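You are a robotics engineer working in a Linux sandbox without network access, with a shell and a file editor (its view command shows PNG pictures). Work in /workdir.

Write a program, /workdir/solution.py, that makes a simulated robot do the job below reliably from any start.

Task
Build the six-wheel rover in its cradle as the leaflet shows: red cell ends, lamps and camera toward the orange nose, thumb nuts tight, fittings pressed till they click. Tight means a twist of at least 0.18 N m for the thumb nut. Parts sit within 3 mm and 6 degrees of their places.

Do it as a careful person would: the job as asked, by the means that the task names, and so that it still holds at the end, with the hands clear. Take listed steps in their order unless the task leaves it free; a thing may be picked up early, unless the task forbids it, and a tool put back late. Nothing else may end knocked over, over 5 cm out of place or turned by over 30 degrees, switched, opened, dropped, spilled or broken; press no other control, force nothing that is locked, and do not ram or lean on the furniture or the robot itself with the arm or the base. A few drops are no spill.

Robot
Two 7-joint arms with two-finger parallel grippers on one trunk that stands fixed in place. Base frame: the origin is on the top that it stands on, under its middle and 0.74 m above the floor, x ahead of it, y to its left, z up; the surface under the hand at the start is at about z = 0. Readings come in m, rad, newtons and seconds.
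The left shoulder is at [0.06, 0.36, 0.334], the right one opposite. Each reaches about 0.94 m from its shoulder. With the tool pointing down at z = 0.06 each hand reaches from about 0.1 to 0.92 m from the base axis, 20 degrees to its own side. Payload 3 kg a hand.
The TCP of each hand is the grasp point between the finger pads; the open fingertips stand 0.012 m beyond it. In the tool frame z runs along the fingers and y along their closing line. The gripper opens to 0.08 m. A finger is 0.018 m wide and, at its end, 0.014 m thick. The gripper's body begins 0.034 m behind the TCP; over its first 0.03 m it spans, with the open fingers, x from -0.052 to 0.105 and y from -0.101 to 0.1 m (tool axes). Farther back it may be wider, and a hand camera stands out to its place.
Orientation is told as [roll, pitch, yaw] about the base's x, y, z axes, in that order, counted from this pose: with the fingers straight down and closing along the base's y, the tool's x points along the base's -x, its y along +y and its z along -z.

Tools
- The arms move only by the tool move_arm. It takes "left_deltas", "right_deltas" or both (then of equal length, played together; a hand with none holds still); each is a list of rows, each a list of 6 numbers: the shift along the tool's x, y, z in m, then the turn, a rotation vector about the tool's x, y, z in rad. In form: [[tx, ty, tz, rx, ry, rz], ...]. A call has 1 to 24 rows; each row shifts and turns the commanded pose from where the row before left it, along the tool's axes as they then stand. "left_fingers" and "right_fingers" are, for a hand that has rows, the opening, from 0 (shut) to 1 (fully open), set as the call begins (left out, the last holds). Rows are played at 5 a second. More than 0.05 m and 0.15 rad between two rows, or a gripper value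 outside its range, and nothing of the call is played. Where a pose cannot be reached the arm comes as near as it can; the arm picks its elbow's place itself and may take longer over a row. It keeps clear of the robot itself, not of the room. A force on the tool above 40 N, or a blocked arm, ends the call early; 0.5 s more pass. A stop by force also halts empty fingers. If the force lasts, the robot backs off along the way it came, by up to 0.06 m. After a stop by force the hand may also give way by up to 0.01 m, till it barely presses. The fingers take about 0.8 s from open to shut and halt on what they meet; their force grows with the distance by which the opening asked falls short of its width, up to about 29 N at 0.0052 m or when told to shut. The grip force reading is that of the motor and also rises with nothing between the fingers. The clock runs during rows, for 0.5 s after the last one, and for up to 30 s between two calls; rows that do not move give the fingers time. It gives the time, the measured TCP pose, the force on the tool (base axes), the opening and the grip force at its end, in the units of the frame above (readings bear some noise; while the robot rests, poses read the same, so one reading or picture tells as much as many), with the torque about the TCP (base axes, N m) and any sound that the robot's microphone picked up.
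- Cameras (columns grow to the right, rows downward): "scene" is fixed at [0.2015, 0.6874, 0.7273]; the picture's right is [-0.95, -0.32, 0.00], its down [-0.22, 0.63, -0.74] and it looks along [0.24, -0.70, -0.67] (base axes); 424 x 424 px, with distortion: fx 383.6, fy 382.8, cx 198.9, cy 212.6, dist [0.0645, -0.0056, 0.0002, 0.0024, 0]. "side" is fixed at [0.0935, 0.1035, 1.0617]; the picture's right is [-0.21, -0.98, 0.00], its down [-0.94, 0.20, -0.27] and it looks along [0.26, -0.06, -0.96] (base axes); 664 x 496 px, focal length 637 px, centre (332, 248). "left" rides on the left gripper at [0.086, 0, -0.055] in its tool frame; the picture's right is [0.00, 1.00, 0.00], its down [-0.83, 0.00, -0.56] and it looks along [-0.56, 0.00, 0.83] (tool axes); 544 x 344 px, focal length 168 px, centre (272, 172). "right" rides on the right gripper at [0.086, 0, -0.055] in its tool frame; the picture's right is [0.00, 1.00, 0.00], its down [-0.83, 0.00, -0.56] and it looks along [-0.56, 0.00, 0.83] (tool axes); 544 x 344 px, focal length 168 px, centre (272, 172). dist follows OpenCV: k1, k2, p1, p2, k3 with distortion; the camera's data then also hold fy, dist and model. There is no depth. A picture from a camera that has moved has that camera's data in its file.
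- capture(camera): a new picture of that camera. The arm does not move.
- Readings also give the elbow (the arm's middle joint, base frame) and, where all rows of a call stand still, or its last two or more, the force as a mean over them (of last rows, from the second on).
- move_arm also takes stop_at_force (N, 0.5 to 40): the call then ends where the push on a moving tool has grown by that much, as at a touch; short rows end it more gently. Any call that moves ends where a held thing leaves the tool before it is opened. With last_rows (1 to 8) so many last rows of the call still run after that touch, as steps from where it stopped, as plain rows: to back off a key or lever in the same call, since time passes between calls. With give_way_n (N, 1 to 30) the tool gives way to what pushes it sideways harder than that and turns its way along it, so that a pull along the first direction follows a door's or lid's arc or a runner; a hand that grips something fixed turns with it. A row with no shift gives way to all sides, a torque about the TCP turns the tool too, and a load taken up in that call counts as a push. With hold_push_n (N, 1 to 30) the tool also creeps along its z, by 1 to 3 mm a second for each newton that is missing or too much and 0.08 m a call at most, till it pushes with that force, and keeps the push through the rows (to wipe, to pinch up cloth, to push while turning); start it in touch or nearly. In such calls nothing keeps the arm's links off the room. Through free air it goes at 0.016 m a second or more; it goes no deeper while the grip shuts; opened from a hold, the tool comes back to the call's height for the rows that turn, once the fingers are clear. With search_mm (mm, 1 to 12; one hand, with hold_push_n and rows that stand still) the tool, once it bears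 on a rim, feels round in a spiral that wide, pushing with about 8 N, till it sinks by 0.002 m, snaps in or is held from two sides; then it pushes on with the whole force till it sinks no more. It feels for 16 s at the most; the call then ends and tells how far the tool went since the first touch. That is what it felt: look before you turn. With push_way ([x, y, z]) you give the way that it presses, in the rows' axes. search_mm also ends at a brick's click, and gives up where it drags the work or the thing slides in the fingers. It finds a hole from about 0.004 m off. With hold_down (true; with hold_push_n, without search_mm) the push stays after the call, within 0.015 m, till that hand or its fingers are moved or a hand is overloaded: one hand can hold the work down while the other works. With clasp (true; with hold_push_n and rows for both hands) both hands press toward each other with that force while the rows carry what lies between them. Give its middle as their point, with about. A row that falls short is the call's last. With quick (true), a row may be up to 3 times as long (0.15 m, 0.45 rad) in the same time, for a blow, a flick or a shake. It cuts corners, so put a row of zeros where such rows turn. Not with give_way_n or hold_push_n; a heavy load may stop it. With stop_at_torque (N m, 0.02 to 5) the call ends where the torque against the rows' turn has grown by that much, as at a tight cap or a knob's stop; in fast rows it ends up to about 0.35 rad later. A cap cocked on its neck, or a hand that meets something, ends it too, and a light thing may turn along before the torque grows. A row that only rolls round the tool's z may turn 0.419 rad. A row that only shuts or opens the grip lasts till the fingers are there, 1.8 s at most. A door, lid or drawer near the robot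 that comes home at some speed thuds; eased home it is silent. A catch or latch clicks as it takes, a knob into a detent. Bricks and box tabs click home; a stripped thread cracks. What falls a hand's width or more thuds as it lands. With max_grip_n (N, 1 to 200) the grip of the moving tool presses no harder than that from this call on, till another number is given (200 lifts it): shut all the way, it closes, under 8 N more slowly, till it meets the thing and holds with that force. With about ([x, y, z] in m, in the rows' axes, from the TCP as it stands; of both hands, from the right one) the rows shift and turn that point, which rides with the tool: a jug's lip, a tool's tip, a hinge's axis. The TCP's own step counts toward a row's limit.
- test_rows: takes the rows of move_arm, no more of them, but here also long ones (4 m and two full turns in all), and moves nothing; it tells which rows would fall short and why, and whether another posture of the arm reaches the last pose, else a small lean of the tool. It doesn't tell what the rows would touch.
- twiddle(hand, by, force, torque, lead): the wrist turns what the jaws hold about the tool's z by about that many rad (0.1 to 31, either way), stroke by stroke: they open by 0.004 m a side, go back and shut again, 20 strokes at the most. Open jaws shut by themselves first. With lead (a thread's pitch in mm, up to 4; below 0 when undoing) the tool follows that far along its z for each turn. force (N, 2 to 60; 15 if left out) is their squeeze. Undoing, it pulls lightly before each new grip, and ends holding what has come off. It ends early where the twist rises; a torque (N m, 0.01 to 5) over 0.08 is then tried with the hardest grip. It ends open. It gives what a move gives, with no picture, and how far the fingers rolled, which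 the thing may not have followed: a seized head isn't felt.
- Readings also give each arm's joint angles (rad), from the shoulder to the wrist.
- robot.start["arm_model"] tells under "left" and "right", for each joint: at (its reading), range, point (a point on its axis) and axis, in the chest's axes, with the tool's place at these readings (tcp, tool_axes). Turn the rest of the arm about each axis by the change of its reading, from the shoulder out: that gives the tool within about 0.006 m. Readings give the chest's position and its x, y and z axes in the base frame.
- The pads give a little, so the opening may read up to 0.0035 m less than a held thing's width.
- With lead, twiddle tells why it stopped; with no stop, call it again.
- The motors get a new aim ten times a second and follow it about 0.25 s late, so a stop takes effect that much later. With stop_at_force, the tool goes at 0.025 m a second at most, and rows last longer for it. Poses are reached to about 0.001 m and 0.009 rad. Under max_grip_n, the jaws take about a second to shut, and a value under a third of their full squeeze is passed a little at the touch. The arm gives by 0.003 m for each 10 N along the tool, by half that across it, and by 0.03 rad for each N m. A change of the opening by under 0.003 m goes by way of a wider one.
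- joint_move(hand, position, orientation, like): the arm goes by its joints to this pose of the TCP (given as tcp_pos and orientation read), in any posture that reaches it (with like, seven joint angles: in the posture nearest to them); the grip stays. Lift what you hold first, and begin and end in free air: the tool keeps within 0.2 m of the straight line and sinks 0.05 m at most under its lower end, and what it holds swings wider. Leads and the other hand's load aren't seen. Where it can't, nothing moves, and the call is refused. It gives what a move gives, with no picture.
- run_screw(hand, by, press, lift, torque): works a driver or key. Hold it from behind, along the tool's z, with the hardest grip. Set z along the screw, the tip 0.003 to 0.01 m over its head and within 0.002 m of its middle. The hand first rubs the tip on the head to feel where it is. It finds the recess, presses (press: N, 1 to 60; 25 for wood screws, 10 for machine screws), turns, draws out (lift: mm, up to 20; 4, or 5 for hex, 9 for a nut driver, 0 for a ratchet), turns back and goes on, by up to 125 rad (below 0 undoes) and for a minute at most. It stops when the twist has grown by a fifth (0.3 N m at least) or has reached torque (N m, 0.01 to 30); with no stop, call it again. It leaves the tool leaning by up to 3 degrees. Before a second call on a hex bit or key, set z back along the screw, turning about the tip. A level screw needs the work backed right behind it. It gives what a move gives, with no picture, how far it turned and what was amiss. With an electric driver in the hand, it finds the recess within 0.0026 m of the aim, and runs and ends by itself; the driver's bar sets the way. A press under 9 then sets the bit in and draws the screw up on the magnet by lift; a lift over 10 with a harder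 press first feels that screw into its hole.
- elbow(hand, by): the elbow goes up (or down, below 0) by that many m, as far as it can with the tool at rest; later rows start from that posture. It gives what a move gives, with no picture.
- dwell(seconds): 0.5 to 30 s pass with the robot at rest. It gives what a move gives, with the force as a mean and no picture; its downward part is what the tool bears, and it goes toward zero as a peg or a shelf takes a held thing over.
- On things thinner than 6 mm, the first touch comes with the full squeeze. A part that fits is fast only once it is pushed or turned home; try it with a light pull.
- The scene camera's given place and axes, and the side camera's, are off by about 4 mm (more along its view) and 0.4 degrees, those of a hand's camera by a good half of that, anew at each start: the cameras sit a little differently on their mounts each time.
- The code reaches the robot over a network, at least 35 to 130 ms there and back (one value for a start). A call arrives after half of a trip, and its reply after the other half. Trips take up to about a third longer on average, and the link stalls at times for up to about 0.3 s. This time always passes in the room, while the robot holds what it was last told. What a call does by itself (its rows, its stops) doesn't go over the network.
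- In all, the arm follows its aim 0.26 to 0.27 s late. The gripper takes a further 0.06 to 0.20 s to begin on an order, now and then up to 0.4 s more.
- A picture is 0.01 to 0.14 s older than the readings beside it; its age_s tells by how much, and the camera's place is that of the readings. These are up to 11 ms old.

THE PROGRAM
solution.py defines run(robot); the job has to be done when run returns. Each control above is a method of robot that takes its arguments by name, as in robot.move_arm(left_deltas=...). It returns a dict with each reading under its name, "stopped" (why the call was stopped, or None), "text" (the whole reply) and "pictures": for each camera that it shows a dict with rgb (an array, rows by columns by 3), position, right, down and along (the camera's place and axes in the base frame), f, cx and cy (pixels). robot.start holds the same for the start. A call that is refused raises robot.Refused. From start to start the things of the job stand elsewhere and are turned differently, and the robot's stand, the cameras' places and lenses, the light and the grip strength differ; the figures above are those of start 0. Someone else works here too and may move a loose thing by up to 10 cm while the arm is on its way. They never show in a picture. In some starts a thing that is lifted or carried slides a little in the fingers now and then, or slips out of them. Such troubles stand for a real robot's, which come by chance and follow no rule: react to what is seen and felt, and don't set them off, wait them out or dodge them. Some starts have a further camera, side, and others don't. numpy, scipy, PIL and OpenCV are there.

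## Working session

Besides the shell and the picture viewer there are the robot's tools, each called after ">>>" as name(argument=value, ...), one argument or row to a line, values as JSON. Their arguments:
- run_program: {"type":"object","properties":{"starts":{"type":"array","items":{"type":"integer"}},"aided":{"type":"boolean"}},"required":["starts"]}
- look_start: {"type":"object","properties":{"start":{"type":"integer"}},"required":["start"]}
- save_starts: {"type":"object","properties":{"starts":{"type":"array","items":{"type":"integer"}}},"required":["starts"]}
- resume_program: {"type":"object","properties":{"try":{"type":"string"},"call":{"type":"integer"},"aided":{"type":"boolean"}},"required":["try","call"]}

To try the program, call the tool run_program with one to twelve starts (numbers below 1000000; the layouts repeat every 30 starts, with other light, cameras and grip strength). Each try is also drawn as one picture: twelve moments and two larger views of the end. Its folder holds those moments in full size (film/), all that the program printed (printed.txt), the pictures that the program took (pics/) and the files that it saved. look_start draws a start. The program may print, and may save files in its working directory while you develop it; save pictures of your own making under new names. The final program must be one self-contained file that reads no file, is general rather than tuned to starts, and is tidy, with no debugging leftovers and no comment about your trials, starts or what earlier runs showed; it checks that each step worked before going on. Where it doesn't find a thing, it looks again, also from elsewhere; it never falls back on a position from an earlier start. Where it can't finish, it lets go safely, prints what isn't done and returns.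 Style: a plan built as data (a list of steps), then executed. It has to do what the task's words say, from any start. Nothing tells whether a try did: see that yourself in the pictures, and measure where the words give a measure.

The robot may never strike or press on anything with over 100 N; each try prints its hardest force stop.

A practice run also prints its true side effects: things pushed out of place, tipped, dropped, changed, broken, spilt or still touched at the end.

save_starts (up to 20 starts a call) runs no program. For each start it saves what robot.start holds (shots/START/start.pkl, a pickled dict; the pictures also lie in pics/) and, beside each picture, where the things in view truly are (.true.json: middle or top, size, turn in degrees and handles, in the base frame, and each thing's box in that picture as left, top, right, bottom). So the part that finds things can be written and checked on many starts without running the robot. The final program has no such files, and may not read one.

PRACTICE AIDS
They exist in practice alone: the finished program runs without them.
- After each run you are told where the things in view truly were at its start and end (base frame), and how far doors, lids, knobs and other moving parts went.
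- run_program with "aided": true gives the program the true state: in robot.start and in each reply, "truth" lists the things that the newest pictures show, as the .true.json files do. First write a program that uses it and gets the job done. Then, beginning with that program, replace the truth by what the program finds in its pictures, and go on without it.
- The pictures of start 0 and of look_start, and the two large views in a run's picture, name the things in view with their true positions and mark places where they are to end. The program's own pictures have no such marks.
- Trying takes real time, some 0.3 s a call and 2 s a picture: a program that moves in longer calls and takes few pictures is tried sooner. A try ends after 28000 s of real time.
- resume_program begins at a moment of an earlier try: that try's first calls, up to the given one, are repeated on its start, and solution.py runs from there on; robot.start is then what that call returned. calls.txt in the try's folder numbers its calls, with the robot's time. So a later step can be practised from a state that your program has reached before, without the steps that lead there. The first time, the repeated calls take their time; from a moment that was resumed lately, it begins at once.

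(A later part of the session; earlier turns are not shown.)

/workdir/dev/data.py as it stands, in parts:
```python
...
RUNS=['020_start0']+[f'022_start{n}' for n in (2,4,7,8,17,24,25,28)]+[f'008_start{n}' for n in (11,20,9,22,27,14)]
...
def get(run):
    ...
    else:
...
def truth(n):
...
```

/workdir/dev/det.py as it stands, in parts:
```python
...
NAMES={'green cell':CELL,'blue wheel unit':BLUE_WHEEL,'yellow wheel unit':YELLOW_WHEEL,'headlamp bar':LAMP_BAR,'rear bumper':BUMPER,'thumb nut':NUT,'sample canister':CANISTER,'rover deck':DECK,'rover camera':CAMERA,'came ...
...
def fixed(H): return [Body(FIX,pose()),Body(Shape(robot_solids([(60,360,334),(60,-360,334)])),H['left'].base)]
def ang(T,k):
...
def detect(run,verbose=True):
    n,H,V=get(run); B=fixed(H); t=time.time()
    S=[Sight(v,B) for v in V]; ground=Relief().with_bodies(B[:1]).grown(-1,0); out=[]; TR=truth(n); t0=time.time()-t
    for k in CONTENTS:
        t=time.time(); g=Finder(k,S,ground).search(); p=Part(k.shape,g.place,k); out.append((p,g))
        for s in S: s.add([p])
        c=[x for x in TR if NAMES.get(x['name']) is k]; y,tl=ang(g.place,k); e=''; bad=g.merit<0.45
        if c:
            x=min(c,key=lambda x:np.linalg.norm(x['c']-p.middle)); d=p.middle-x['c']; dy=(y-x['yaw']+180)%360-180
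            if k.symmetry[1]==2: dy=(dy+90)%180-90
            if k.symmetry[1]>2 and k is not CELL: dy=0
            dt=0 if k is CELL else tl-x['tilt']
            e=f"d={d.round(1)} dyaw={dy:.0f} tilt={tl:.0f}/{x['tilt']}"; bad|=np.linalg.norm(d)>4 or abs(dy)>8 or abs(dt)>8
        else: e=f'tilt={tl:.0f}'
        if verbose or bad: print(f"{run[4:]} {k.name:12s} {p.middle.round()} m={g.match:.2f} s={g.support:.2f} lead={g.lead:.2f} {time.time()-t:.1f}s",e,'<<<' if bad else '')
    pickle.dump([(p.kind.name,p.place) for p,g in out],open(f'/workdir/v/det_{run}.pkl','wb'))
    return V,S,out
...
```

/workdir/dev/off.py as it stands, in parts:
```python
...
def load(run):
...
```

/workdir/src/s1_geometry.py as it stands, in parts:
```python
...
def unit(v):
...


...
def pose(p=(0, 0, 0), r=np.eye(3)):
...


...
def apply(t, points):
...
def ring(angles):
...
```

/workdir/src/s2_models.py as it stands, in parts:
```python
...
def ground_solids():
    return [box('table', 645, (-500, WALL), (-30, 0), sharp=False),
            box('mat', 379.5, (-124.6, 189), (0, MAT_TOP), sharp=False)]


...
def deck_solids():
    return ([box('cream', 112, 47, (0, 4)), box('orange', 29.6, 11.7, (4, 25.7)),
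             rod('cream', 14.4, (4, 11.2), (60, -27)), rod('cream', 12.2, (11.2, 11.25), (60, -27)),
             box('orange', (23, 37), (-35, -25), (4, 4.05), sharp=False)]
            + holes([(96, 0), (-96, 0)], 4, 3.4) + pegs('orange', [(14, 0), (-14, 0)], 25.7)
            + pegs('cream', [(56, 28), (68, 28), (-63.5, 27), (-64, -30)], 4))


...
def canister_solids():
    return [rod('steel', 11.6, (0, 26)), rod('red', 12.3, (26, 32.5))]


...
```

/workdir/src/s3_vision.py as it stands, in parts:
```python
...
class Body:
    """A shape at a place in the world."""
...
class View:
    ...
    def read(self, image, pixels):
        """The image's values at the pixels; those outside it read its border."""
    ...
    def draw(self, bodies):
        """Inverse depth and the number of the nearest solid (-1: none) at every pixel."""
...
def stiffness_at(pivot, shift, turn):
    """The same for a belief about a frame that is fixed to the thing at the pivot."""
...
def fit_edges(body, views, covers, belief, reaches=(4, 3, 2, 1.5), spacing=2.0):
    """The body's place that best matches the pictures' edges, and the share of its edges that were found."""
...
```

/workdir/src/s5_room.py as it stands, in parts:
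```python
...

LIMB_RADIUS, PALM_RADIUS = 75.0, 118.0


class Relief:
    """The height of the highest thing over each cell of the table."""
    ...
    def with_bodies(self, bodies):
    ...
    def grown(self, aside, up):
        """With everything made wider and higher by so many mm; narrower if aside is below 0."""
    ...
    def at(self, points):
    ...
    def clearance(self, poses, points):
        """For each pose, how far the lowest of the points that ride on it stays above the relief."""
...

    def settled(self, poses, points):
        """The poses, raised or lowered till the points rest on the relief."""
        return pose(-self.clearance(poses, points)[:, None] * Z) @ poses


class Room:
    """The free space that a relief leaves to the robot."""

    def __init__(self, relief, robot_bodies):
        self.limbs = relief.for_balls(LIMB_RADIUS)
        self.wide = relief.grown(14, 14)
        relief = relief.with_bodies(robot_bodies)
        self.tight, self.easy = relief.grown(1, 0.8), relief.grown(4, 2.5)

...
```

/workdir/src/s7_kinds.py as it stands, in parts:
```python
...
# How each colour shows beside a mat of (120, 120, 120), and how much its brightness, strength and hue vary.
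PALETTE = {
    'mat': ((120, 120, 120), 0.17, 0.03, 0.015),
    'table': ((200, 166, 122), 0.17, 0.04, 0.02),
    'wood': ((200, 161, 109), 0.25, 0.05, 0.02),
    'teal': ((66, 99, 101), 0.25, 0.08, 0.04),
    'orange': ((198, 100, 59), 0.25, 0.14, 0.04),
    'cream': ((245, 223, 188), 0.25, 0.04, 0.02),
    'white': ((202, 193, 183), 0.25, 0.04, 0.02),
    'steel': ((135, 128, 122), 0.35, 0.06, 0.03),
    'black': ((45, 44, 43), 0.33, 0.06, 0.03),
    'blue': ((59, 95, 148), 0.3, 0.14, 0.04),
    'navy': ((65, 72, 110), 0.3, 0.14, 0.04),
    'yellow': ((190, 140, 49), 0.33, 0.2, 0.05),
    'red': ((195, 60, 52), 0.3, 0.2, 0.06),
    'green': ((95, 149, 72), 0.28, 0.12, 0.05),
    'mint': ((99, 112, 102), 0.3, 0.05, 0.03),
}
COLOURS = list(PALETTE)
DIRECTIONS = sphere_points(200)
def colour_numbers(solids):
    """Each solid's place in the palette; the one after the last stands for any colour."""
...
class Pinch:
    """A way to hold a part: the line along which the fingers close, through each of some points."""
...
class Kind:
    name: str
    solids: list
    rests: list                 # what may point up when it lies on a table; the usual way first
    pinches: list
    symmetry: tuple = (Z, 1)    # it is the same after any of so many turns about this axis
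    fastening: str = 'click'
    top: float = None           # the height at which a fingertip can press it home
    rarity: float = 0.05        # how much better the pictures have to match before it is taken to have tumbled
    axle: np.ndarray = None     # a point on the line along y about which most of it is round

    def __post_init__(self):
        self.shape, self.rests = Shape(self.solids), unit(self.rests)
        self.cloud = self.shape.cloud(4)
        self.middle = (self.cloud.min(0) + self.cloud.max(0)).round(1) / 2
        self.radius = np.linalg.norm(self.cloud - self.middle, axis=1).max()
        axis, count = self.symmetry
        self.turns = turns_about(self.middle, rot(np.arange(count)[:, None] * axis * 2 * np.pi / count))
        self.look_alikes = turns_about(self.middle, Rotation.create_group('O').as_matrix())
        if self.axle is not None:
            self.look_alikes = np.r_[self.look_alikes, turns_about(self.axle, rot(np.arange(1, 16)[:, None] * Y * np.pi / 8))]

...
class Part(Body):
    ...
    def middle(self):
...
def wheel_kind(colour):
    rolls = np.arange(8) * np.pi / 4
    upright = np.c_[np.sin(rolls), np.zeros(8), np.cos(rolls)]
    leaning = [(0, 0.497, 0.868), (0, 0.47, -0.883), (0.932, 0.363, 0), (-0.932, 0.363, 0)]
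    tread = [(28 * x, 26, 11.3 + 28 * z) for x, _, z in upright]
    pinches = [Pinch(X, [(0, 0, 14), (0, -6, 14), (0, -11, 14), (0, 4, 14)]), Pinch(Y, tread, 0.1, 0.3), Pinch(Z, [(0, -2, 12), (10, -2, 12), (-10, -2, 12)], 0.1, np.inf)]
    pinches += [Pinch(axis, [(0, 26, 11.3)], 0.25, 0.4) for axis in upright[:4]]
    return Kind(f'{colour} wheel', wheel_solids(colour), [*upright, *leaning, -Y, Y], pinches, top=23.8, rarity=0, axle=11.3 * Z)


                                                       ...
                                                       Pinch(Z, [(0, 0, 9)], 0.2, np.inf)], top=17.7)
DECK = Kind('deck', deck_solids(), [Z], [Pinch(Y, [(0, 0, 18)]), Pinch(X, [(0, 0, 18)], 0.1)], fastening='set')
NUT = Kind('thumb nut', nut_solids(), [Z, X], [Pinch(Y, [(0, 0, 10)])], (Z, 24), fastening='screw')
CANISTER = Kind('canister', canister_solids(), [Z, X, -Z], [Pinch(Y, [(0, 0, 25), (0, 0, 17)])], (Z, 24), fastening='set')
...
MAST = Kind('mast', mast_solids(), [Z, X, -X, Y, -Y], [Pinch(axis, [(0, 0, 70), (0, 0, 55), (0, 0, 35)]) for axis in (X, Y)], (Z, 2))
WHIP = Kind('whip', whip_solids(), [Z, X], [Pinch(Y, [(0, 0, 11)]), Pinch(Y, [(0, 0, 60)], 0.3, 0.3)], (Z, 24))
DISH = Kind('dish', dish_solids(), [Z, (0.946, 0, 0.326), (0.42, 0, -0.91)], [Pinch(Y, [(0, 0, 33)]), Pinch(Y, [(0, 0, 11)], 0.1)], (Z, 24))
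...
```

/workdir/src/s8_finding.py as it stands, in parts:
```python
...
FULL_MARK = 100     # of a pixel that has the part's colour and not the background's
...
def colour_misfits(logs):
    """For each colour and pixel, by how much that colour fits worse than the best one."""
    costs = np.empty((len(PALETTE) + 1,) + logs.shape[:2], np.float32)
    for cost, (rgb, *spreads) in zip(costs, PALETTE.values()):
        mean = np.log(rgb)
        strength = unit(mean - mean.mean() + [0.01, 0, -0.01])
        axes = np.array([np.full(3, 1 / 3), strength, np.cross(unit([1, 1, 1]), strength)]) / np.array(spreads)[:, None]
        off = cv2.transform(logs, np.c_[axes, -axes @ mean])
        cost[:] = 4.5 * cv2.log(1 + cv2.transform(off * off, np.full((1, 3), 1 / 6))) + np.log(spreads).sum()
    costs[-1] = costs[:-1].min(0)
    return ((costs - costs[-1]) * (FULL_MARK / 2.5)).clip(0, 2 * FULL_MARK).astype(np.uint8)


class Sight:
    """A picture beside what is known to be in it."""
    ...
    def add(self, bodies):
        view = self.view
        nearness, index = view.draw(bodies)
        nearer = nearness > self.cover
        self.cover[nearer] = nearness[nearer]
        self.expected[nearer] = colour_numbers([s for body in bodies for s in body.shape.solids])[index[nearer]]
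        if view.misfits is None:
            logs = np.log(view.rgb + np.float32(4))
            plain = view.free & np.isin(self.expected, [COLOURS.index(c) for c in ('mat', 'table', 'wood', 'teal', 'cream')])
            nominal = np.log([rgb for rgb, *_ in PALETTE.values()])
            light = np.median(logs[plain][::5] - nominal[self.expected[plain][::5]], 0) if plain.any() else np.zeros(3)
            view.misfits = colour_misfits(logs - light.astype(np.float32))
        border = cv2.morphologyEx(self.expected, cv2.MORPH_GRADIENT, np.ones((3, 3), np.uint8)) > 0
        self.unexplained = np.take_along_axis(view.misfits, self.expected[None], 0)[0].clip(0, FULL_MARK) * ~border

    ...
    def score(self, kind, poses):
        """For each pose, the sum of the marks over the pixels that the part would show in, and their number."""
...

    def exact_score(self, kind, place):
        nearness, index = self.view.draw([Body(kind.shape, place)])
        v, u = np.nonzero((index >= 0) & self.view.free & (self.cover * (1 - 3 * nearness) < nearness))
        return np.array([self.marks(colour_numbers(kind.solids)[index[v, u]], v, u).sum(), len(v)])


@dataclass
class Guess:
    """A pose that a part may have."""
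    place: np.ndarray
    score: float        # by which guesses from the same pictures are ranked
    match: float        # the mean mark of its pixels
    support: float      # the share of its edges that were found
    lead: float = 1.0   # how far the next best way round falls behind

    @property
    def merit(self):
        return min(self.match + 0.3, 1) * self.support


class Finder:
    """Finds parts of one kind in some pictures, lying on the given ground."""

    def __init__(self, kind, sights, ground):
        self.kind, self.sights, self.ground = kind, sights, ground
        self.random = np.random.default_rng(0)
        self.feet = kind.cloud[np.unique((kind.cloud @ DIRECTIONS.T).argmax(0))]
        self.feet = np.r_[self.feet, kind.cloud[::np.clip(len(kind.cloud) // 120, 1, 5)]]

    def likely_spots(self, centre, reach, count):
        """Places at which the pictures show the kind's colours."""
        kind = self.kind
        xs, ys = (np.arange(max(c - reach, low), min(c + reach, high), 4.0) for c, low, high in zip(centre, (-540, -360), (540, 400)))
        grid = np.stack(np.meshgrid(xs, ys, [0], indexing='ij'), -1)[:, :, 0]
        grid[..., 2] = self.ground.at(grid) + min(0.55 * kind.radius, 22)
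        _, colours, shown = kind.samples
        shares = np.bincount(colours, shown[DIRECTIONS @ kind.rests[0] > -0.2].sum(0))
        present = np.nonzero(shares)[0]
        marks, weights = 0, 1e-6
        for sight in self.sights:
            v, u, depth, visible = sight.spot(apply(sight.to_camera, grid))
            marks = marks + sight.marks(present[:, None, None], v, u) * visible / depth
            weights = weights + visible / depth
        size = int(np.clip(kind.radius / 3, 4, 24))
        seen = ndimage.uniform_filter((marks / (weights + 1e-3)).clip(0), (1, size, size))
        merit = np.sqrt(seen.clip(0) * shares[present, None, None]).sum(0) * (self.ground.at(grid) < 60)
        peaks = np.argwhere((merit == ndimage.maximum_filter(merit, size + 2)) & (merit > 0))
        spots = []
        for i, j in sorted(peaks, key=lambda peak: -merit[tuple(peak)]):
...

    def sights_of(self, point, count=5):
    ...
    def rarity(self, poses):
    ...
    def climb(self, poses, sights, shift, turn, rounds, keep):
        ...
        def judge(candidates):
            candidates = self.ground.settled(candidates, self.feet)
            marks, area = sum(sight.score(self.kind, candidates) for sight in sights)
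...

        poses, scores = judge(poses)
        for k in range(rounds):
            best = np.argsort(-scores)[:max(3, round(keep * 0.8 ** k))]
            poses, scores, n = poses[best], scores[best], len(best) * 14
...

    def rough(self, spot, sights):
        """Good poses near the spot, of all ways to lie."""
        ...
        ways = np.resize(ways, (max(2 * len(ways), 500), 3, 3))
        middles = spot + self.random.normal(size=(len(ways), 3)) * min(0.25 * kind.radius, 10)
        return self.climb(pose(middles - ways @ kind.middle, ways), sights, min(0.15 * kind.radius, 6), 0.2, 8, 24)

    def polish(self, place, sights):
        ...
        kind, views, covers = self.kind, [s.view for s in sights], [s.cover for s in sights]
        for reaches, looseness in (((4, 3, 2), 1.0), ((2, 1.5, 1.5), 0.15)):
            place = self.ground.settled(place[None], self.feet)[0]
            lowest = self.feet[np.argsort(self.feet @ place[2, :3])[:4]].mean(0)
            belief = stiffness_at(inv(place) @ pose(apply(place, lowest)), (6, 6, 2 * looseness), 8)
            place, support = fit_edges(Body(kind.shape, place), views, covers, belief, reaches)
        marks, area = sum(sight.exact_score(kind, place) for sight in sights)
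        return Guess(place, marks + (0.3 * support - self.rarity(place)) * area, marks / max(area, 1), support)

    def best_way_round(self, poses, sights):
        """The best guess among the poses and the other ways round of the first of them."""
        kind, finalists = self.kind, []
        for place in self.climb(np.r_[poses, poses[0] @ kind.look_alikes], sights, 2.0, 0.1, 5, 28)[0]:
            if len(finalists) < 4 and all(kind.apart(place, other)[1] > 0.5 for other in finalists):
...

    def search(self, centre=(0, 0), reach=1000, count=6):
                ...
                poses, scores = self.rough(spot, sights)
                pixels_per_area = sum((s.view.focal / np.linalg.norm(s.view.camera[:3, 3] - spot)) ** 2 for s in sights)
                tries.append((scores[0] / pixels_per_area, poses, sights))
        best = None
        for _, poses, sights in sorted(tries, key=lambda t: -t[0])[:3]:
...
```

View /workdir/v/a.png

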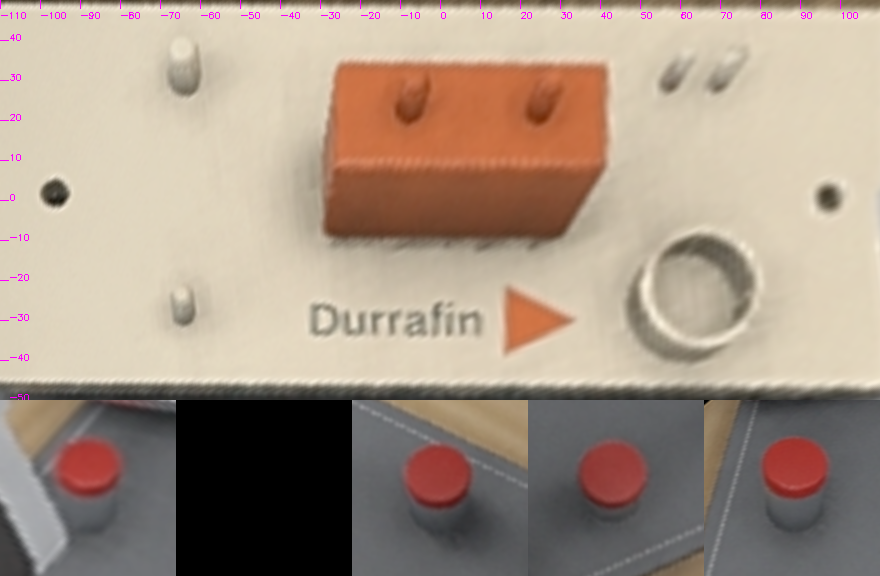

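```bash
cd /workdir/src; export OMP_NUM_THREADS=1 OPENBLAS_NUM_THREADS=1; sed -i "s/box('orange', (23, 37), (-35, -25), (4, 4.05), sharp=False)/box('orange', (16, 27), (-35.5, -26), (4, 4.05), sharp=False)/; s/rod('steel', 11.6, (0, 26))/rod('grey', 11.6, (0, 26))/; s/box('mat'/box('grey'/" s2_models.py; sed -i "s/'mat': (/'grey': (/" s7_kinds.py; sed -i "s/('mat', 'table'/('grey', 'table'/" s8_finding.py; cd ../dev; (python3 det.py q 020_start0 022_start2 022_start4 022_start7 022_start8 022_start17 022_start24 022_start25 > ../v/o1.txt &  python3 det.py q 022_start28 008_start11 008_start20 008_start9 008_start22 008_start27 008_start14 > ../v/o2.txt; wait); cat ../v/o1.txt ../v/o2.txt
```

```text
start0 deck         [  4. 134.  45.] m=0.60 s=0.36 lead=0.04 1.9s d=[13.3 -2.7  8.6] dyaw=4 tilt=7/0 <<<
start0 canister     [114. 106.  30.] m=0.21 s=0.16 lead=0.45 1.2s d=[-179.2  -53.1    3.3] dyaw=0 tilt=144/0 <<<
start0 dish         [411.  65.  20.] m=0.59 s=0.48 lead=0.58 0.9s tilt=58 <<<
start4 thumb nut    [-347.  202.    9.] m=0.36 s=0.55 lead=0.08 0.9s d=[ 0.8 -0.6 -3.4] dyaw=0 tilt=9/54 <<<
start4 canister     [ 91. -85.  29.] m=0.73 s=0.50 lead=0.93 0.7s d=[-0.9 -2.4  1.6] dyaw=0 tilt=15/0 <<<
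start4 mast         [-548. -194.   16.] m=0.65 s=0.32 lead=0.05 1.2s d=[-727.6 -344.3  -38.6] dyaw=1 tilt=86/0 <<<
start4 whip         [-279.    4.   17.] m=0.32 s=0.36 lead=2.51 1.0s tilt=96 <<<
start7 deck         [  6. 144.  38.] m=0.75 s=0.47 lead=0.05 1.1s d=[ 6.4 -0.5  1.8] dyaw=-180 tilt=3/0 <<<
start7 canister     [183.  47.  30.] m=0.55 s=0.47 lead=0.09 1.0s d=[7.4 0.2 3. ] dyaw=0 tilt=36/0 <<<
start7 mast         [-465. -130.   17.] m=0.53 s=0.51 lead=0.01 1.3s d=[-645.3 -280.3  -38.4] dyaw=-74 tilt=87/0 <<<
start8 blue wheel   [ 403. -113.   24.] m=0.61 s=0.72 lead=0.00 1.1s d=[-0.6 -1.2  1.4] dyaw=-178 tilt=151/29 <<<
start8 blue wheel   [-343. -119.   39.] m=0.48 s=0.75 lead=0.07 1.1s d=[-463.9   55.    15.7] dyaw=-14 tilt=9/150 <<<
start8 yellow wheel [-272.   21.   39.] m=-0.12 s=0.87 lead=1.25 1.5s d=[ 1.   1.3 -0.4] dyaw=0 tilt=9/9 <<<
start8 bumper       [ 119. -186.   29.] m=0.78 s=0.48 lead=0.06 1.0s d=[ 211.6 -249.    10.7] dyaw=2 tilt=115/0 <<<
start17 blue wheel   [-342. -182.   24.] m=0.50 s=0.71 lead=0.06 1.5s d=[-542.7  -11.3    0.8] dyaw=-12 tilt=31/150 <<<
start17 yellow wheel [ 201. -171.   23.] m=0.13 s=0.57 lead=1.60 2.2s d=[ 404.2 -134.5  -16.1] dyaw=-25 tilt=29/0 <<<
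start24 blue wheel   [-249.  227.   23.] m=0.48 s=0.74 lead=0.14 1.4s d=[-341.2  402.3   -0.1] dyaw=-133 tilt=32/30 <<<
start24 yellow wheel [-336.  -79.   39.] m=-0.13 s=0.78 lead=0.95 1.8s d=[-0.5 -0.7 -0.1] dyaw=-0 tilt=9/9 <<<
start25 thumb nut    [-351.  206.    9.] m=0.50 s=0.71 lead=0.02 0.8s d=[-0.4  1.8 -0.5] dyaw=0 tilt=9/27 <<<
start25 canister     [410. 190.  19.] m=0.14 s=0.62 lead=2.65 1.1s d=[3.8 3.2 2.3] dyaw=0 tilt=22/0 <<<
start28 deck         [ 21. 130.  39.] m=0.86 s=0.60 lead=0.04 1.3s d=[-0.5  0.9  2.6] dyaw=179 tilt=2/0 <<<
start28 canister     [423.  35.  19.] m=0.11 s=0.52 lead=2.03 1.2s d=[ 4.5 -1.7  2.2] dyaw=0 tilt=20/0 <<<
start11 deck         [ 32. 134.  36.] m=0.82 s=0.55 lead=0.07 1.2s d=[-4.3  1.8  0.4] dyaw=-0 tilt=1/0 <<<
start11 blue wheel   [-226. -117.   39.] m=0.44 s=0.75 lead=0.02 1.0s d=[-418.   -26.    -0.3] dyaw=19 tilt=11/0 <<<
start11 yellow wheel [350.  75.  39.] m=0.26 s=0.88 lead=0.16 1.0s d=[553.5 111.7  -0.2] dyaw=16 tilt=0/0 <<<
start20 blue wheel   [-323. -130.   38.] m=0.39 s=0.72 lead=0.07 1.0s d=[-513.4  -60.6   -0.9] dyaw=-15 tilt=17/0 <<<
start20 yellow wheel [365.  16.  39.] m=0.28 s=0.78 lead=0.26 1.6s d=[568.2  53.4  -0.3] dyaw=-93 tilt=3/0 <<<
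start20 canister     [163. 177.  29.] m=-0.12 s=0.29 lead=1.36 1.0s d=[ 99.7 340.5  17. ] dyaw=0 tilt=165/89 <<<
start9 camera       [ 149. -149.   15.] m=0.24 s=0.81 lead=0.49 1.4s d=[ 0.2 -0.2  2.6] dyaw=177 tilt=88/90 <<<
start9 canister     [306. 203.  20.] m=-0.03 s=0.59 lead=1.58 1.1s d=[-3.5 -7.9  3. ] dyaw=0 tilt=35/0 <<<
start22 canister     [-161.  175.   27.] m=-0.12 s=0.19 lead=0.10 1.1s d=[-300.9  326.7   15.4] dyaw=0 tilt=174/89 <<<
start22 mast         [234. 315.  45.] m=0.37 s=0.60 lead=0.00 1.3s d=[ 53.6 165.4 -10.4] dyaw=-80 tilt=33/0 <<<
start22 lamp bar     [392. 371.  10.] m=0.45 s=0.63 lead=0.04 0.7s d=[ -5.4 156.    1.3] dyaw=-125 tilt=3/0 <<<
start22 whip         [-324. -106.   17.] m=0.25 s=0.56 lead=1.07 1.4s tilt=95 <<<
start27 deck         [  6. 133.  38.] m=0.83 s=0.50 lead=0.26 2.0s d=[-4.1  0.7  1.8] dyaw=-0 tilt=2/0 <<<
start27 blue wheel   [422.  -1.  24.] m=0.33 s=0.82 lead=0.19 1.5s d=[ 0.4 -0.1  0.7] dyaw=-179 tilt=150/30 <<<
start27 canister     [260. 114.  30.] m=0.49 s=0.48 lead=0.44 1.4s d=[4.6 3.3 2.8] dyaw=0 tilt=30/0 <<<
start27 lamp bar     [200. -87.  19.] m=0.83 s=0.80 lead=0.01 1.0s d=[1.  1.9 0.1] dyaw=179 tilt=2/0 <<<
start14 deck         [ -4. 146.  38.] m=0.78 s=0.50 lead=0.22 1.3s d=[-3.7  1.3  1.6] dyaw=-1 tilt=3/0 <<<
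start14 blue wheel   [ -90. -105.   38.] m=0.60 s=0.64 lead=0.06 1.5s d=[-164.    65.6   12.3] dyaw=22 tilt=12/47 <<<
start14 yellow wheel [ 277. -115.   37.] m=-0.16 s=0.49 lead=4.54 2.0s d=[368.2  -8.   -2.2] dyaw=95 tilt=13/9 <<<
start14 canister     [421.  76.  18.] m=0.17 s=0.67 lead=1.24 1.3s d=[ 3.3 -0.5  1.4] dyaw=0 tilt=13/0 <<<
```

```bash
cd /workdir/dev; export OMP_NUM_THREADS=1 OPENBLAS_NUM_THREADS=1; cat > pal.py <<'E'
"""pixel statistics of each colour from detections that agree with the truth"""
from det import *
import collections
K={k.name:k for k in CONTENTS}; acc=collections.defaultdict(list); rng=np.random.default_rng(0)
for run in RUNS:
    n,H,V=get(run); B=fixed(H); TR=truth(n); P=[]
    for name,T in pickle.load(open(f'/workdir/v/det_{run}.pkl','rb')):
        p=Part(K[name].shape,T,K[name]); c=[x for x in TR if NAMES.get(x['name']) is p.kind]
        if (c and min(np.linalg.norm(x['c']-p.middle) for x in c)<3) or (not c and (name!='whip' or p.middle[2]>45)): P.append(p)
    for v in V:
        s=Sight(v,B); logs=np.log(v.rgb+np.float32(4))
        plain=v.free&np.isin(s.expected,[COLOURS.index(c) for c in ('grey','table','wood','teal','cream')])
        nominal=np.log([rgb for rgb,*_ in PALETTE.values()]); light=np.median(logs[plain][::5]-nominal[s.expected[plain][::5]],0)
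        _,ix=v.draw(B+P); names=np.array([f'{x.colour}' for b in B for x in b.shape.solids]+[f'{x.colour}/{b.kind.name}' for b in P for x in b.shape.solids]+['none'])
        u,inv_=np.unique(names,return_inverse=True); c=inv_[ix]
        near=s.cover>1/520
        for j in np.unique(c):
            p=(logs-light)[(cv2.erode((c==j).astype(np.uint8),np.ones((2,2)) if '/' in u[j] else np.ones((3,3)))>0)&v.free&near]
            if len(p)>5: acc[u[j]].append(p[rng.integers(len(p),size=min(len(p),400))])
acc={k:np.concatenate(a) for k,a in acc.items()}; pickle.dump(acc,open('/workdir/v/pal.pkl','wb'))
for k,a in sorted(acc.items()):
    if k.split('/')[0] not in PALETTE: continue
    m=np.median(a,0); st=unit(m-m.mean()+[0.01,0,-0.01]); ax=np.array([np.full(3,1/3),st,np.cross(unit([1,1,1]),st)]); d=(a-m)@ax.T
    sd=np.percentile(abs(d),68,axis=0); ok=(abs(d)<3*sd).all(1)
    print(f'{k:20s}',len(a),np.exp(m).round(),(sd*100).round(1),'slope %.2f'%np.polyfit(d[ok,0],d[ok,1],1)[0])
E
python3 pal.py
```

```text
black                54147 [58. 57. 55.] [41.5  6.4  2.9] slope 0.09
black/blue wheel     76356 [46. 46. 45.] [30.4  4.6  2.3] slope 0.01
black/bumper         35076 [40. 37. 37.] [57.9 13.1  4.5] slope 0.15
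black/camera         1821 [38. 33. 28.] [53.1 20.6  3.1] slope 0.04
black/deck           2261 [74. 68. 54.] [58.6  8.   1.2] slope -0.08
black/solar panel    1355 [40. 37. 37.] [61.7 10.2  5.8] slope -0.00
black/thumb nut      1369 [76. 20.  6.] [62.  38.5 25. ] slope -0.58
black/whip           22098 [40. 38. 37.] [44.1  7.8  2.6] slope 0.03
black/yellow wheel   81293 [44. 42. 40.] [43.2  6.7  2.2] slope -0.05
blue                 9188 [ 50.  86. 137.] [39.6 16.4  3.2] slope -0.36
blue/blue wheel      67591 [ 64.  98. 150.] [24.3 11.8  2.7] slope -0.10
cream/camera         4581 [177. 167. 146.] [28.3  3.1  0.9] slope 0.00
cream/deck           67790 [256. 236. 201.] [13.2  1.7  0.7] slope -0.05
cream/lamp bar       55309 [231. 216. 185.] [24.1  2.   0.7] slope 0.00
cream/mast           29875 [188. 174. 149.] [28.3  2.9  0.7] slope 0.02
green/cell           62757 [ 95. 147.  75.] [30.8 10.   4.3] slope -0.15
grey                 115200 [121. 121. 122.] [18.1  1.8  0.9] slope -0.00
grey/canister        12774 [100.  96.  95.] [16.2  6.6  1.3] slope 0.07
mint/blue wheel      26946 [118. 132. 121.] [33.3  2.4  7.1] slope -0.03
mint/yellow wheel    24035 [ 99. 109. 100.] [36.9  2.1  6.3] slope -0.02
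navy/solar panel     48822 [ 68.  74. 104.] [31.5 15.5  2.5] slope -0.40
orange               80778 [190.  97.  59.] [21.2 11.9  3.3] slope -0.18
orange/deck          44561 [209. 107.  60.] [32.1 12.8  3. ] slope -0.06
orange/thumb nut     54251 [193. 105.  70.] [51.2 22.3  4.5] slope -0.15
red                  14426 [107.  30.  28.] [31.4 21.1  3. ] slope -0.05
red/bumper           28338 [207.  70.  63.] [14.6 14.5  2.2] slope -0.60
red/canister         18913 [208.  64.  56.] [20.2 14.5  1.9] slope -0.38
red/cell             28575 [160.  62.  54.] [40.5 29.6  6.9] slope -0.29
red/whip             2908 [183.  74.  66.] [35.  25.8  4.8] slope -0.43
steel                37722 [131. 128. 124.] [81.7  9.3  3.2] slope 0.06
steel/lamp bar       202 [167. 159. 141.] [38.6  5.5  0.9] slope -0.06
table                115200 [198. 165. 121.] [14.8  3.4  0.8] slope -0.11
teal                 98998 [ 67. 100. 102.] [20.7 12.6  1.5] slope -0.19
teal/camera          46088 [54. 89. 90.] [29.6 13.1  2.9] slope -0.04
white/blue wheel     23592 [208. 205. 201.] [19.6  3.7  1. ] slope -0.03
white/dish           42218 [206. 198. 185.] [23.1  2.2  0.6] slope -0.01
white/solar panel    29005 [145. 139. 133.] [36.3  7.3  0.9] slope 0.02
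white/yellow wheel   35017 [200. 189. 175.] [29.3  5.8  1. ] slope 0.03
wood                 115200 [198. 160. 109.] [23.6  6.2  0.9] slope -0.11
yellow               13721 [178. 136.  52.] [30.  17.4  2.4] slope -0.24
yellow/lamp bar      3402 [154. 137.  84.] [30.9 15.9  1.7] slope -0.17
yellow/yellow wheel  80694 [179. 134.  53.] [44.6 26.7  3.6] slope -0.40
```

```bash
cd /workdir/src; export OMP_NUM_THREADS=1 OPENBLAS_NUM_THREADS=1; python3 - <<'E'
s=open('s7_kinds.py').read()
old=s[s.index("PALETTE = {"):s.index("COLOURS = list")]
new='''PALETTE = {
    'grey': ((120, 120, 120), 0.19, 0.028, 0.013),
    'table': ((198, 165, 121), 0.18, 0.04, 0.013),
    'wood': ((198, 160, 109), 0.25, 0.06, 0.015),
    'teal': ((62, 96, 98), 0.27, 0.11, 0.025),
    'orange': ((197, 102, 62), 0.35, 0.15, 0.035),
    'cream': ((225, 208, 178), 0.27, 0.027, 0.012),
    'white': ((198, 191, 181), 0.28, 0.035, 0.012),
    'steel': ((131, 128, 124), 0.6, 0.07, 0.03),
    'black': ((45, 44, 43), 0.36, 0.06, 0.025),
    'blue': ((62, 96, 148), 0.28, 0.12, 0.03),
    'navy': ((68, 74, 104), 0.3, 0.12, 0.025),
    'yellow': ((179, 134, 53), 0.4, 0.18, 0.035),
    'red': ((190, 63, 57), 0.3, 0.2, 0.04),
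    'green': ((95, 147, 75), 0.3, 0.1, 0.045),
    'mint': ((104, 117, 107), 0.33, 0.035, 0.04),
}
'''
s=s.replace(old,new)
s=s.replace("""    axle: np.ndarray = None     # a point on the line along y about which most of it is round
""","""    axle: np.ndarray = None     # a point on the line along y about which most of it is round
    balance: tuple = None       # its centre of mass, if that is not its middle
""")
s=s.replace("""        axis, count = self.symmetry
        self.turns =""","""        self.balance = self.middle if self.balance is None else np.array(self.balance, float)
        axis, count = self.symmetry
        self.turns =""")
s=s.replace("axle=11.3 * Z)","axle=11.3 * Z, balance=(0, 18, 11.3))")
s=s.replace("""fastening='set')
NUT""","""fastening='set', balance=(0, 0, 6))
NUT""")
s=s.replace("Pinch(Y, [(0, 0, 60)], 0.3, 0.3)], (Z, 24))","Pinch(Y, [(0, 0, 60)], 0.3, 0.3)], (Z, 24), balance=(0, 0, 15))")
open('s7_kinds.py','w').write(s)

s=open('s5_room.py').read()
old=s[s.index("    def settled(self"):s.index("class Room")]
new='''    def lowered(self, poses, points):
        """The poses, raised or lowered till the points touch the relief."""
        return pose(-self.clearance(poses, points)[:, None] * Z) @ poses

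    def toppled(self, poses, points, balance):
        """The poses, tipped a little way as a thing with this centre of mass would, and lowered."""
        ways = ring(np.arange(8) * np.pi / 4)
        placed, centres = apply(poses, points), poses[:, :3, :3] @ balance + poses[:, :3, 3]
        gaps, arms = (placed[..., 2] - self.at(placed)).astype(np.float32), (placed - centres[:, None]).astype(np.float32)
        tips = np.zeros((len(poses), 3))
        for angle in (0.16, 0.12, 0.08, 0.05, 0.03, 0.015):
            steps = np.r_[[np.zeros(3)], angle * ways]
            drops = (steps + (1 - np.cos(angle)) * Z * steps.any(1)[:, None]).astype(np.float32) @ arms.transpose(0, 2, 1)
            best = ((drops - gaps[:, None]).max(2) + STEADY * np.linalg.norm(steps, axis=1)).argmin(1)
            gaps, tips = gaps - drops[np.arange(len(poses)), best], tips + steps[best]
            arms = arms @ rot(np.cross(Z, steps)).astype(np.float32).transpose(0, 2, 1)[best]
        return self.lowered(pose(centres, rot(np.cross(Z, tips))) @ pose(-centres) @ poses, points)


'''
s=s.replace(old,new).replace("LIMB_RADIUS, PALM_RADIUS = 75.0, 118.0\n","LIMB_RADIUS, PALM_RADIUS = 75.0, 118.0\nSTEADY = 1.5    # how far a centre of mass may seem to overhang before the thing is taken to tip\n")
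open('s5_room.py','w').write(s)

s=open('s8_finding.py').read()
old=s[s.index("        strength = unit(mean"):s.index("        off = cv2")]
new='''        strength, brightness = unit(mean - mean.mean() + [0.01, 0, -0.01]), np.full(3, 1 / 3)
        paling = 0.3 * np.linalg.norm(mean - mean.mean()) * brightness
        axes = np.array([brightness, strength + paling, np.cross(unit([1, 1, 1]), strength)]) / np.array(spreads)[:, None]
'''
s=s.replace(old,new)
old=s[s.index("    def exact_score"):s.index("class Finder")]
new='''    def exact_score(self, kind, place):
        """For each colour, over the part's pixels of that colour: the sums of the marks and of the misfits, and their number."""
        nearness, index = self.view.draw([Body(kind.shape, place)])
        v, u = np.nonzero((index >= 0) & self.view.free & (self.cover * (1 - 3 * nearness) < nearness))
        colours = colour_numbers(kind.solids)[index[v, u]]
        misfits = self.view.misfits[colours, v, u].clip(0, FULL_MARK) / FULL_MARK
        return np.array([np.bincount(colours, w, len(COLOURS)) for w in (self.marks(colours, v, u), misfits, None)])


@dataclass
class Guess:
    """A pose that a part may have."""
    place: np.ndarray
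    score: float        # by which guesses from the same pictures are ranked
    match: float        # how well the colours fit, 0 to 1
    support: float      # the share of its edges that were found
    lead: float = 1.0   # how far the next best way round falls behind

    @property
    def merit(self):
        return self.match * self.support


'''
s=s.replace(old,new)
s=s.replace("candidates = self.ground.settled(candidates, self.feet)","candidates = self.ground.toppled(candidates, self.feet, self.kind.balance)")
s=s.replace("""        poses, scores = judge(poses)
""","""        poses, scores = judge(poses)
        turn = np.array([turn, turn, turn]) * min(1, 45 / self.kind.radius)
""")
s=s.replace("min(0.25 * kind.radius, 10)","0.25 * kind.radius").replace("min(0.15 * kind.radius, 6)","0.15 * kind.radius").replace("int(np.clip(kind.radius / 3, 4, 24))","max(4, int(kind.radius / 3))")
old=s[s.index("        for reaches, looseness"):s.index("    def best_way_round")]
new='''        for reaches, looseness in (((4, 3, 2), 1.0), ((2, 1.5, 1.5), 0.15)):
            place = self.ground.toppled(place[None], self.feet, kind.balance)[0]
            lowest = self.feet[np.argsort(self.feet @ place[2, :3])[:4]].mean(0)
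            belief = stiffness_at(inv(place) @ pose(apply(place, lowest)), (6, 6, 2 * looseness), (8 * looseness, 8 * looseness, 8))
            place, support = fit_edges(Body(kind.shape, place), views, covers, belief, reaches)
        marks, misfits, areas = sum(sight.exact_score(kind, place) for sight in sights)
        area = max(areas.sum(), 1)
        worst = (misfits / (areas + 0.05 * area)).max()
        match = np.clip(1.3 - 1.3 * worst, 0, 1) * np.clip(5 * marks.sum() / area, 0, 1)
        return Guess(place, marks.sum() + (0.3 * support - self.rarity(place)) * area, match, support)

'''
s=s.replace(old,new)
old=s[s.index("                pixels_per_area"):s.index("        best = None")]
new='''                area = sum(sight.score(self.kind, poses[:1])[1, 0] for sight in sights)
                tries.append((scores[0] / (area + 100), poses, sights))
'''
s=s.replace(old,new)
open('s8_finding.py','w').write(s)
E
cd ../dev; python3 det.py v 020_start0
```

```text
start0 deck         [ -9. 137.  37.] m=1.00 s=0.74 lead=0.03 2.2s d=[-0.1  0.2  0.5] dyaw=-1 tilt=0/0 
start0 blue wheel   [ 119. -132.   28.] m=1.00 s=0.75 lead=0.17 1.7s d=[ 0.6 -0.1 -0.7] dyaw=-0 tilt=9/9 
start0 blue wheel   [195.  49.  39.] m=1.00 s=0.76 lead=0.35 1.7s d=[ 0.4  0.1 -0.5] dyaw=-0 tilt=10/9 
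start0 blue wheel   [  62. -159.   25.] m=1.00 s=0.67 lead=0.08 1.7s d=[-0.2 -0.9 -0.6] dyaw=2 tilt=81/82 
start0 yellow wheel [-275.  -37.   39.] m=1.00 s=0.67 lead=0.21 1.5s d=[ 0.2 -0.4 -0.3] dyaw=-0 tilt=0/0 
start0 yellow wheel [-115. -125.   28.] m=1.00 s=0.67 lead=0.16 1.6s d=[ 0.2 -0.7 -0.7] dyaw=1 tilt=11/9 
start0 yellow wheel [-288.  216.   25.] m=0.84 s=0.61 lead=0.17 1.5s d=[-1.1  0.2 -1.4] dyaw=1 tilt=30/33 
start0 cell         [-318.   38.   19.] m=1.00 s=0.77 lead=0.47 1.2s d=[0.1 0.  0.2] dyaw=0 tilt=14/9 
start0 cell         [-270. -180.    9.] m=0.92 s=0.73 lead=0.35 1.1s d=[0.4 0.2 0. ] dyaw=-1 tilt=2/9 
start0 solar panel  [378. 163.  19.] m=0.80 s=0.67 lead=1.00 1.2s tilt=2 
start0 camera       [334.  27.  21.] m=0.93 s=0.68 lead=0.22 1.1s d=[-2.3 -0.9 -0.2] dyaw=-2 tilt=1/0 
start0 thumb nut    [-340.  120.   17.] m=0.72 s=0.65 lead=0.07 1.0s d=[-0.2 -1.   0.2] dyaw=0 tilt=0/0 
start0 thumb nut    [-229.   25.   17.] m=0.72 s=0.72 lead=0.06 1.0s d=[-0.  -0.3  0.3] dyaw=0 tilt=0/0 
start0 bumper       [-180.  -74.   19.] m=0.94 s=0.86 lead=1.04 1.1s d=[ 0.  -0.1  0.9] dyaw=-0 tilt=1/0 
start0 canister     [-158.  166.   26.] m=0.00 s=0.12 lead=0.29 1.4s d=[-450.9    7.1   -0.7] dyaw=0 tilt=180/0 <<<
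start0 dish         [411.  65.  16.] m=1.00 s=0.57 lead=0.49 1.1s tilt=72 
start0 mast         [180. 149.  55.] m=1.00 s=0.75 lead=0.14 1.1s d=[-0.1 -1.   0.4] dyaw=-0 tilt=0/0 
start0 lamp bar     [ 344. -106.   19.] m=1.00 s=0.64 lead=0.18 1.1s d=[-0.9 -0.3  0.2] dyaw=-0 tilt=1/0 
start0 whip         [-222.  144.   49.] m=1.00 s=0.78 lead=0.86 1.2s tilt=0 
```

```bash
cd /workdir/dev; export OMP_NUM_THREADS=1 OPENBLAS_NUM_THREADS=1; cat > t25.py <<'E'
from det import *
K={k.name:k for k in CONTENTS}
run,name=sys.argv[1:3]
n,H,V=get(run); B=fixed(H); S=[Sight(v,B) for v in V]; ground=Relief().with_bodies(B[:1]).grown(-1,0)
for nm,T in pickle.load(open(f'/workdir/v/det_{run}.pkl','rb')):
    if nm==name: break
    for s in S: s.add([Part(K[nm].shape,T,K[nm])])
F=Finder(K[name],S,ground); print([t['c'].round() for t in truth(n) if NAMES.get(t['name']) is K[name]])
for sp in F.likely_spots((0,0),1000,10):
    ss=F.sights_of(sp); P,sc=F.rough(sp,ss); area=sum(s.score(F.kind,P[:1])[1,0] for s in ss); g=F.best_way_round(P,ss)
    print(sp.round(),'%.0f/%.0f'%(sc[0],area),apply(g.place,F.kind.middle).round(),np.round(ang(g.place,F.kind)),'m %.2f s %.2f'%(g.match,g.support))
E
python3 t25.py 020_start0 canister
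```

```text
[array([293., 159.,  27.])]
[-136.  184.   21.] -171/1092 [-160.  169.   26.] [-148.  180.] m 0.00 s 0.13
[356. 188.  11.] -148/816 [377. 199.  12.] [-102.   89.] m 0.00 s 0.33
[356. 204.  11.] -121/216 [378. 194.  16.] [-110.   89.] m 0.00 s 0.40
[-192.  184.   21.] -257/952 [-188.  167.   26.] [-103.  180.] m 0.00 s 0.16
[-156.  184.   21.] -213/941 [-145.  179.   22.] [172.  89.] m 0.00 s 0.31
[360. 132.  21.] -293/1343 [352. 126.  22.] [-78.  88.] m 0.00 s 0.37
[124. 184.  21.] -130/1014 [159. 176.  26.] [ 89. 180.] m 0.00 s 0.21
[-248.  184.   21.] -310/988 [-243.  172.   22.] [173.  89.] m 0.00 s 0.36
[-248.  196.   11.] -334/914 [-226.  174.   22.] [-130.   89.] m 0.00 s 0.23
[-308.  184.   21.] -308/1095 [-289.  171.   22.] [-13.  88.] m 0.00 s 0.21
```

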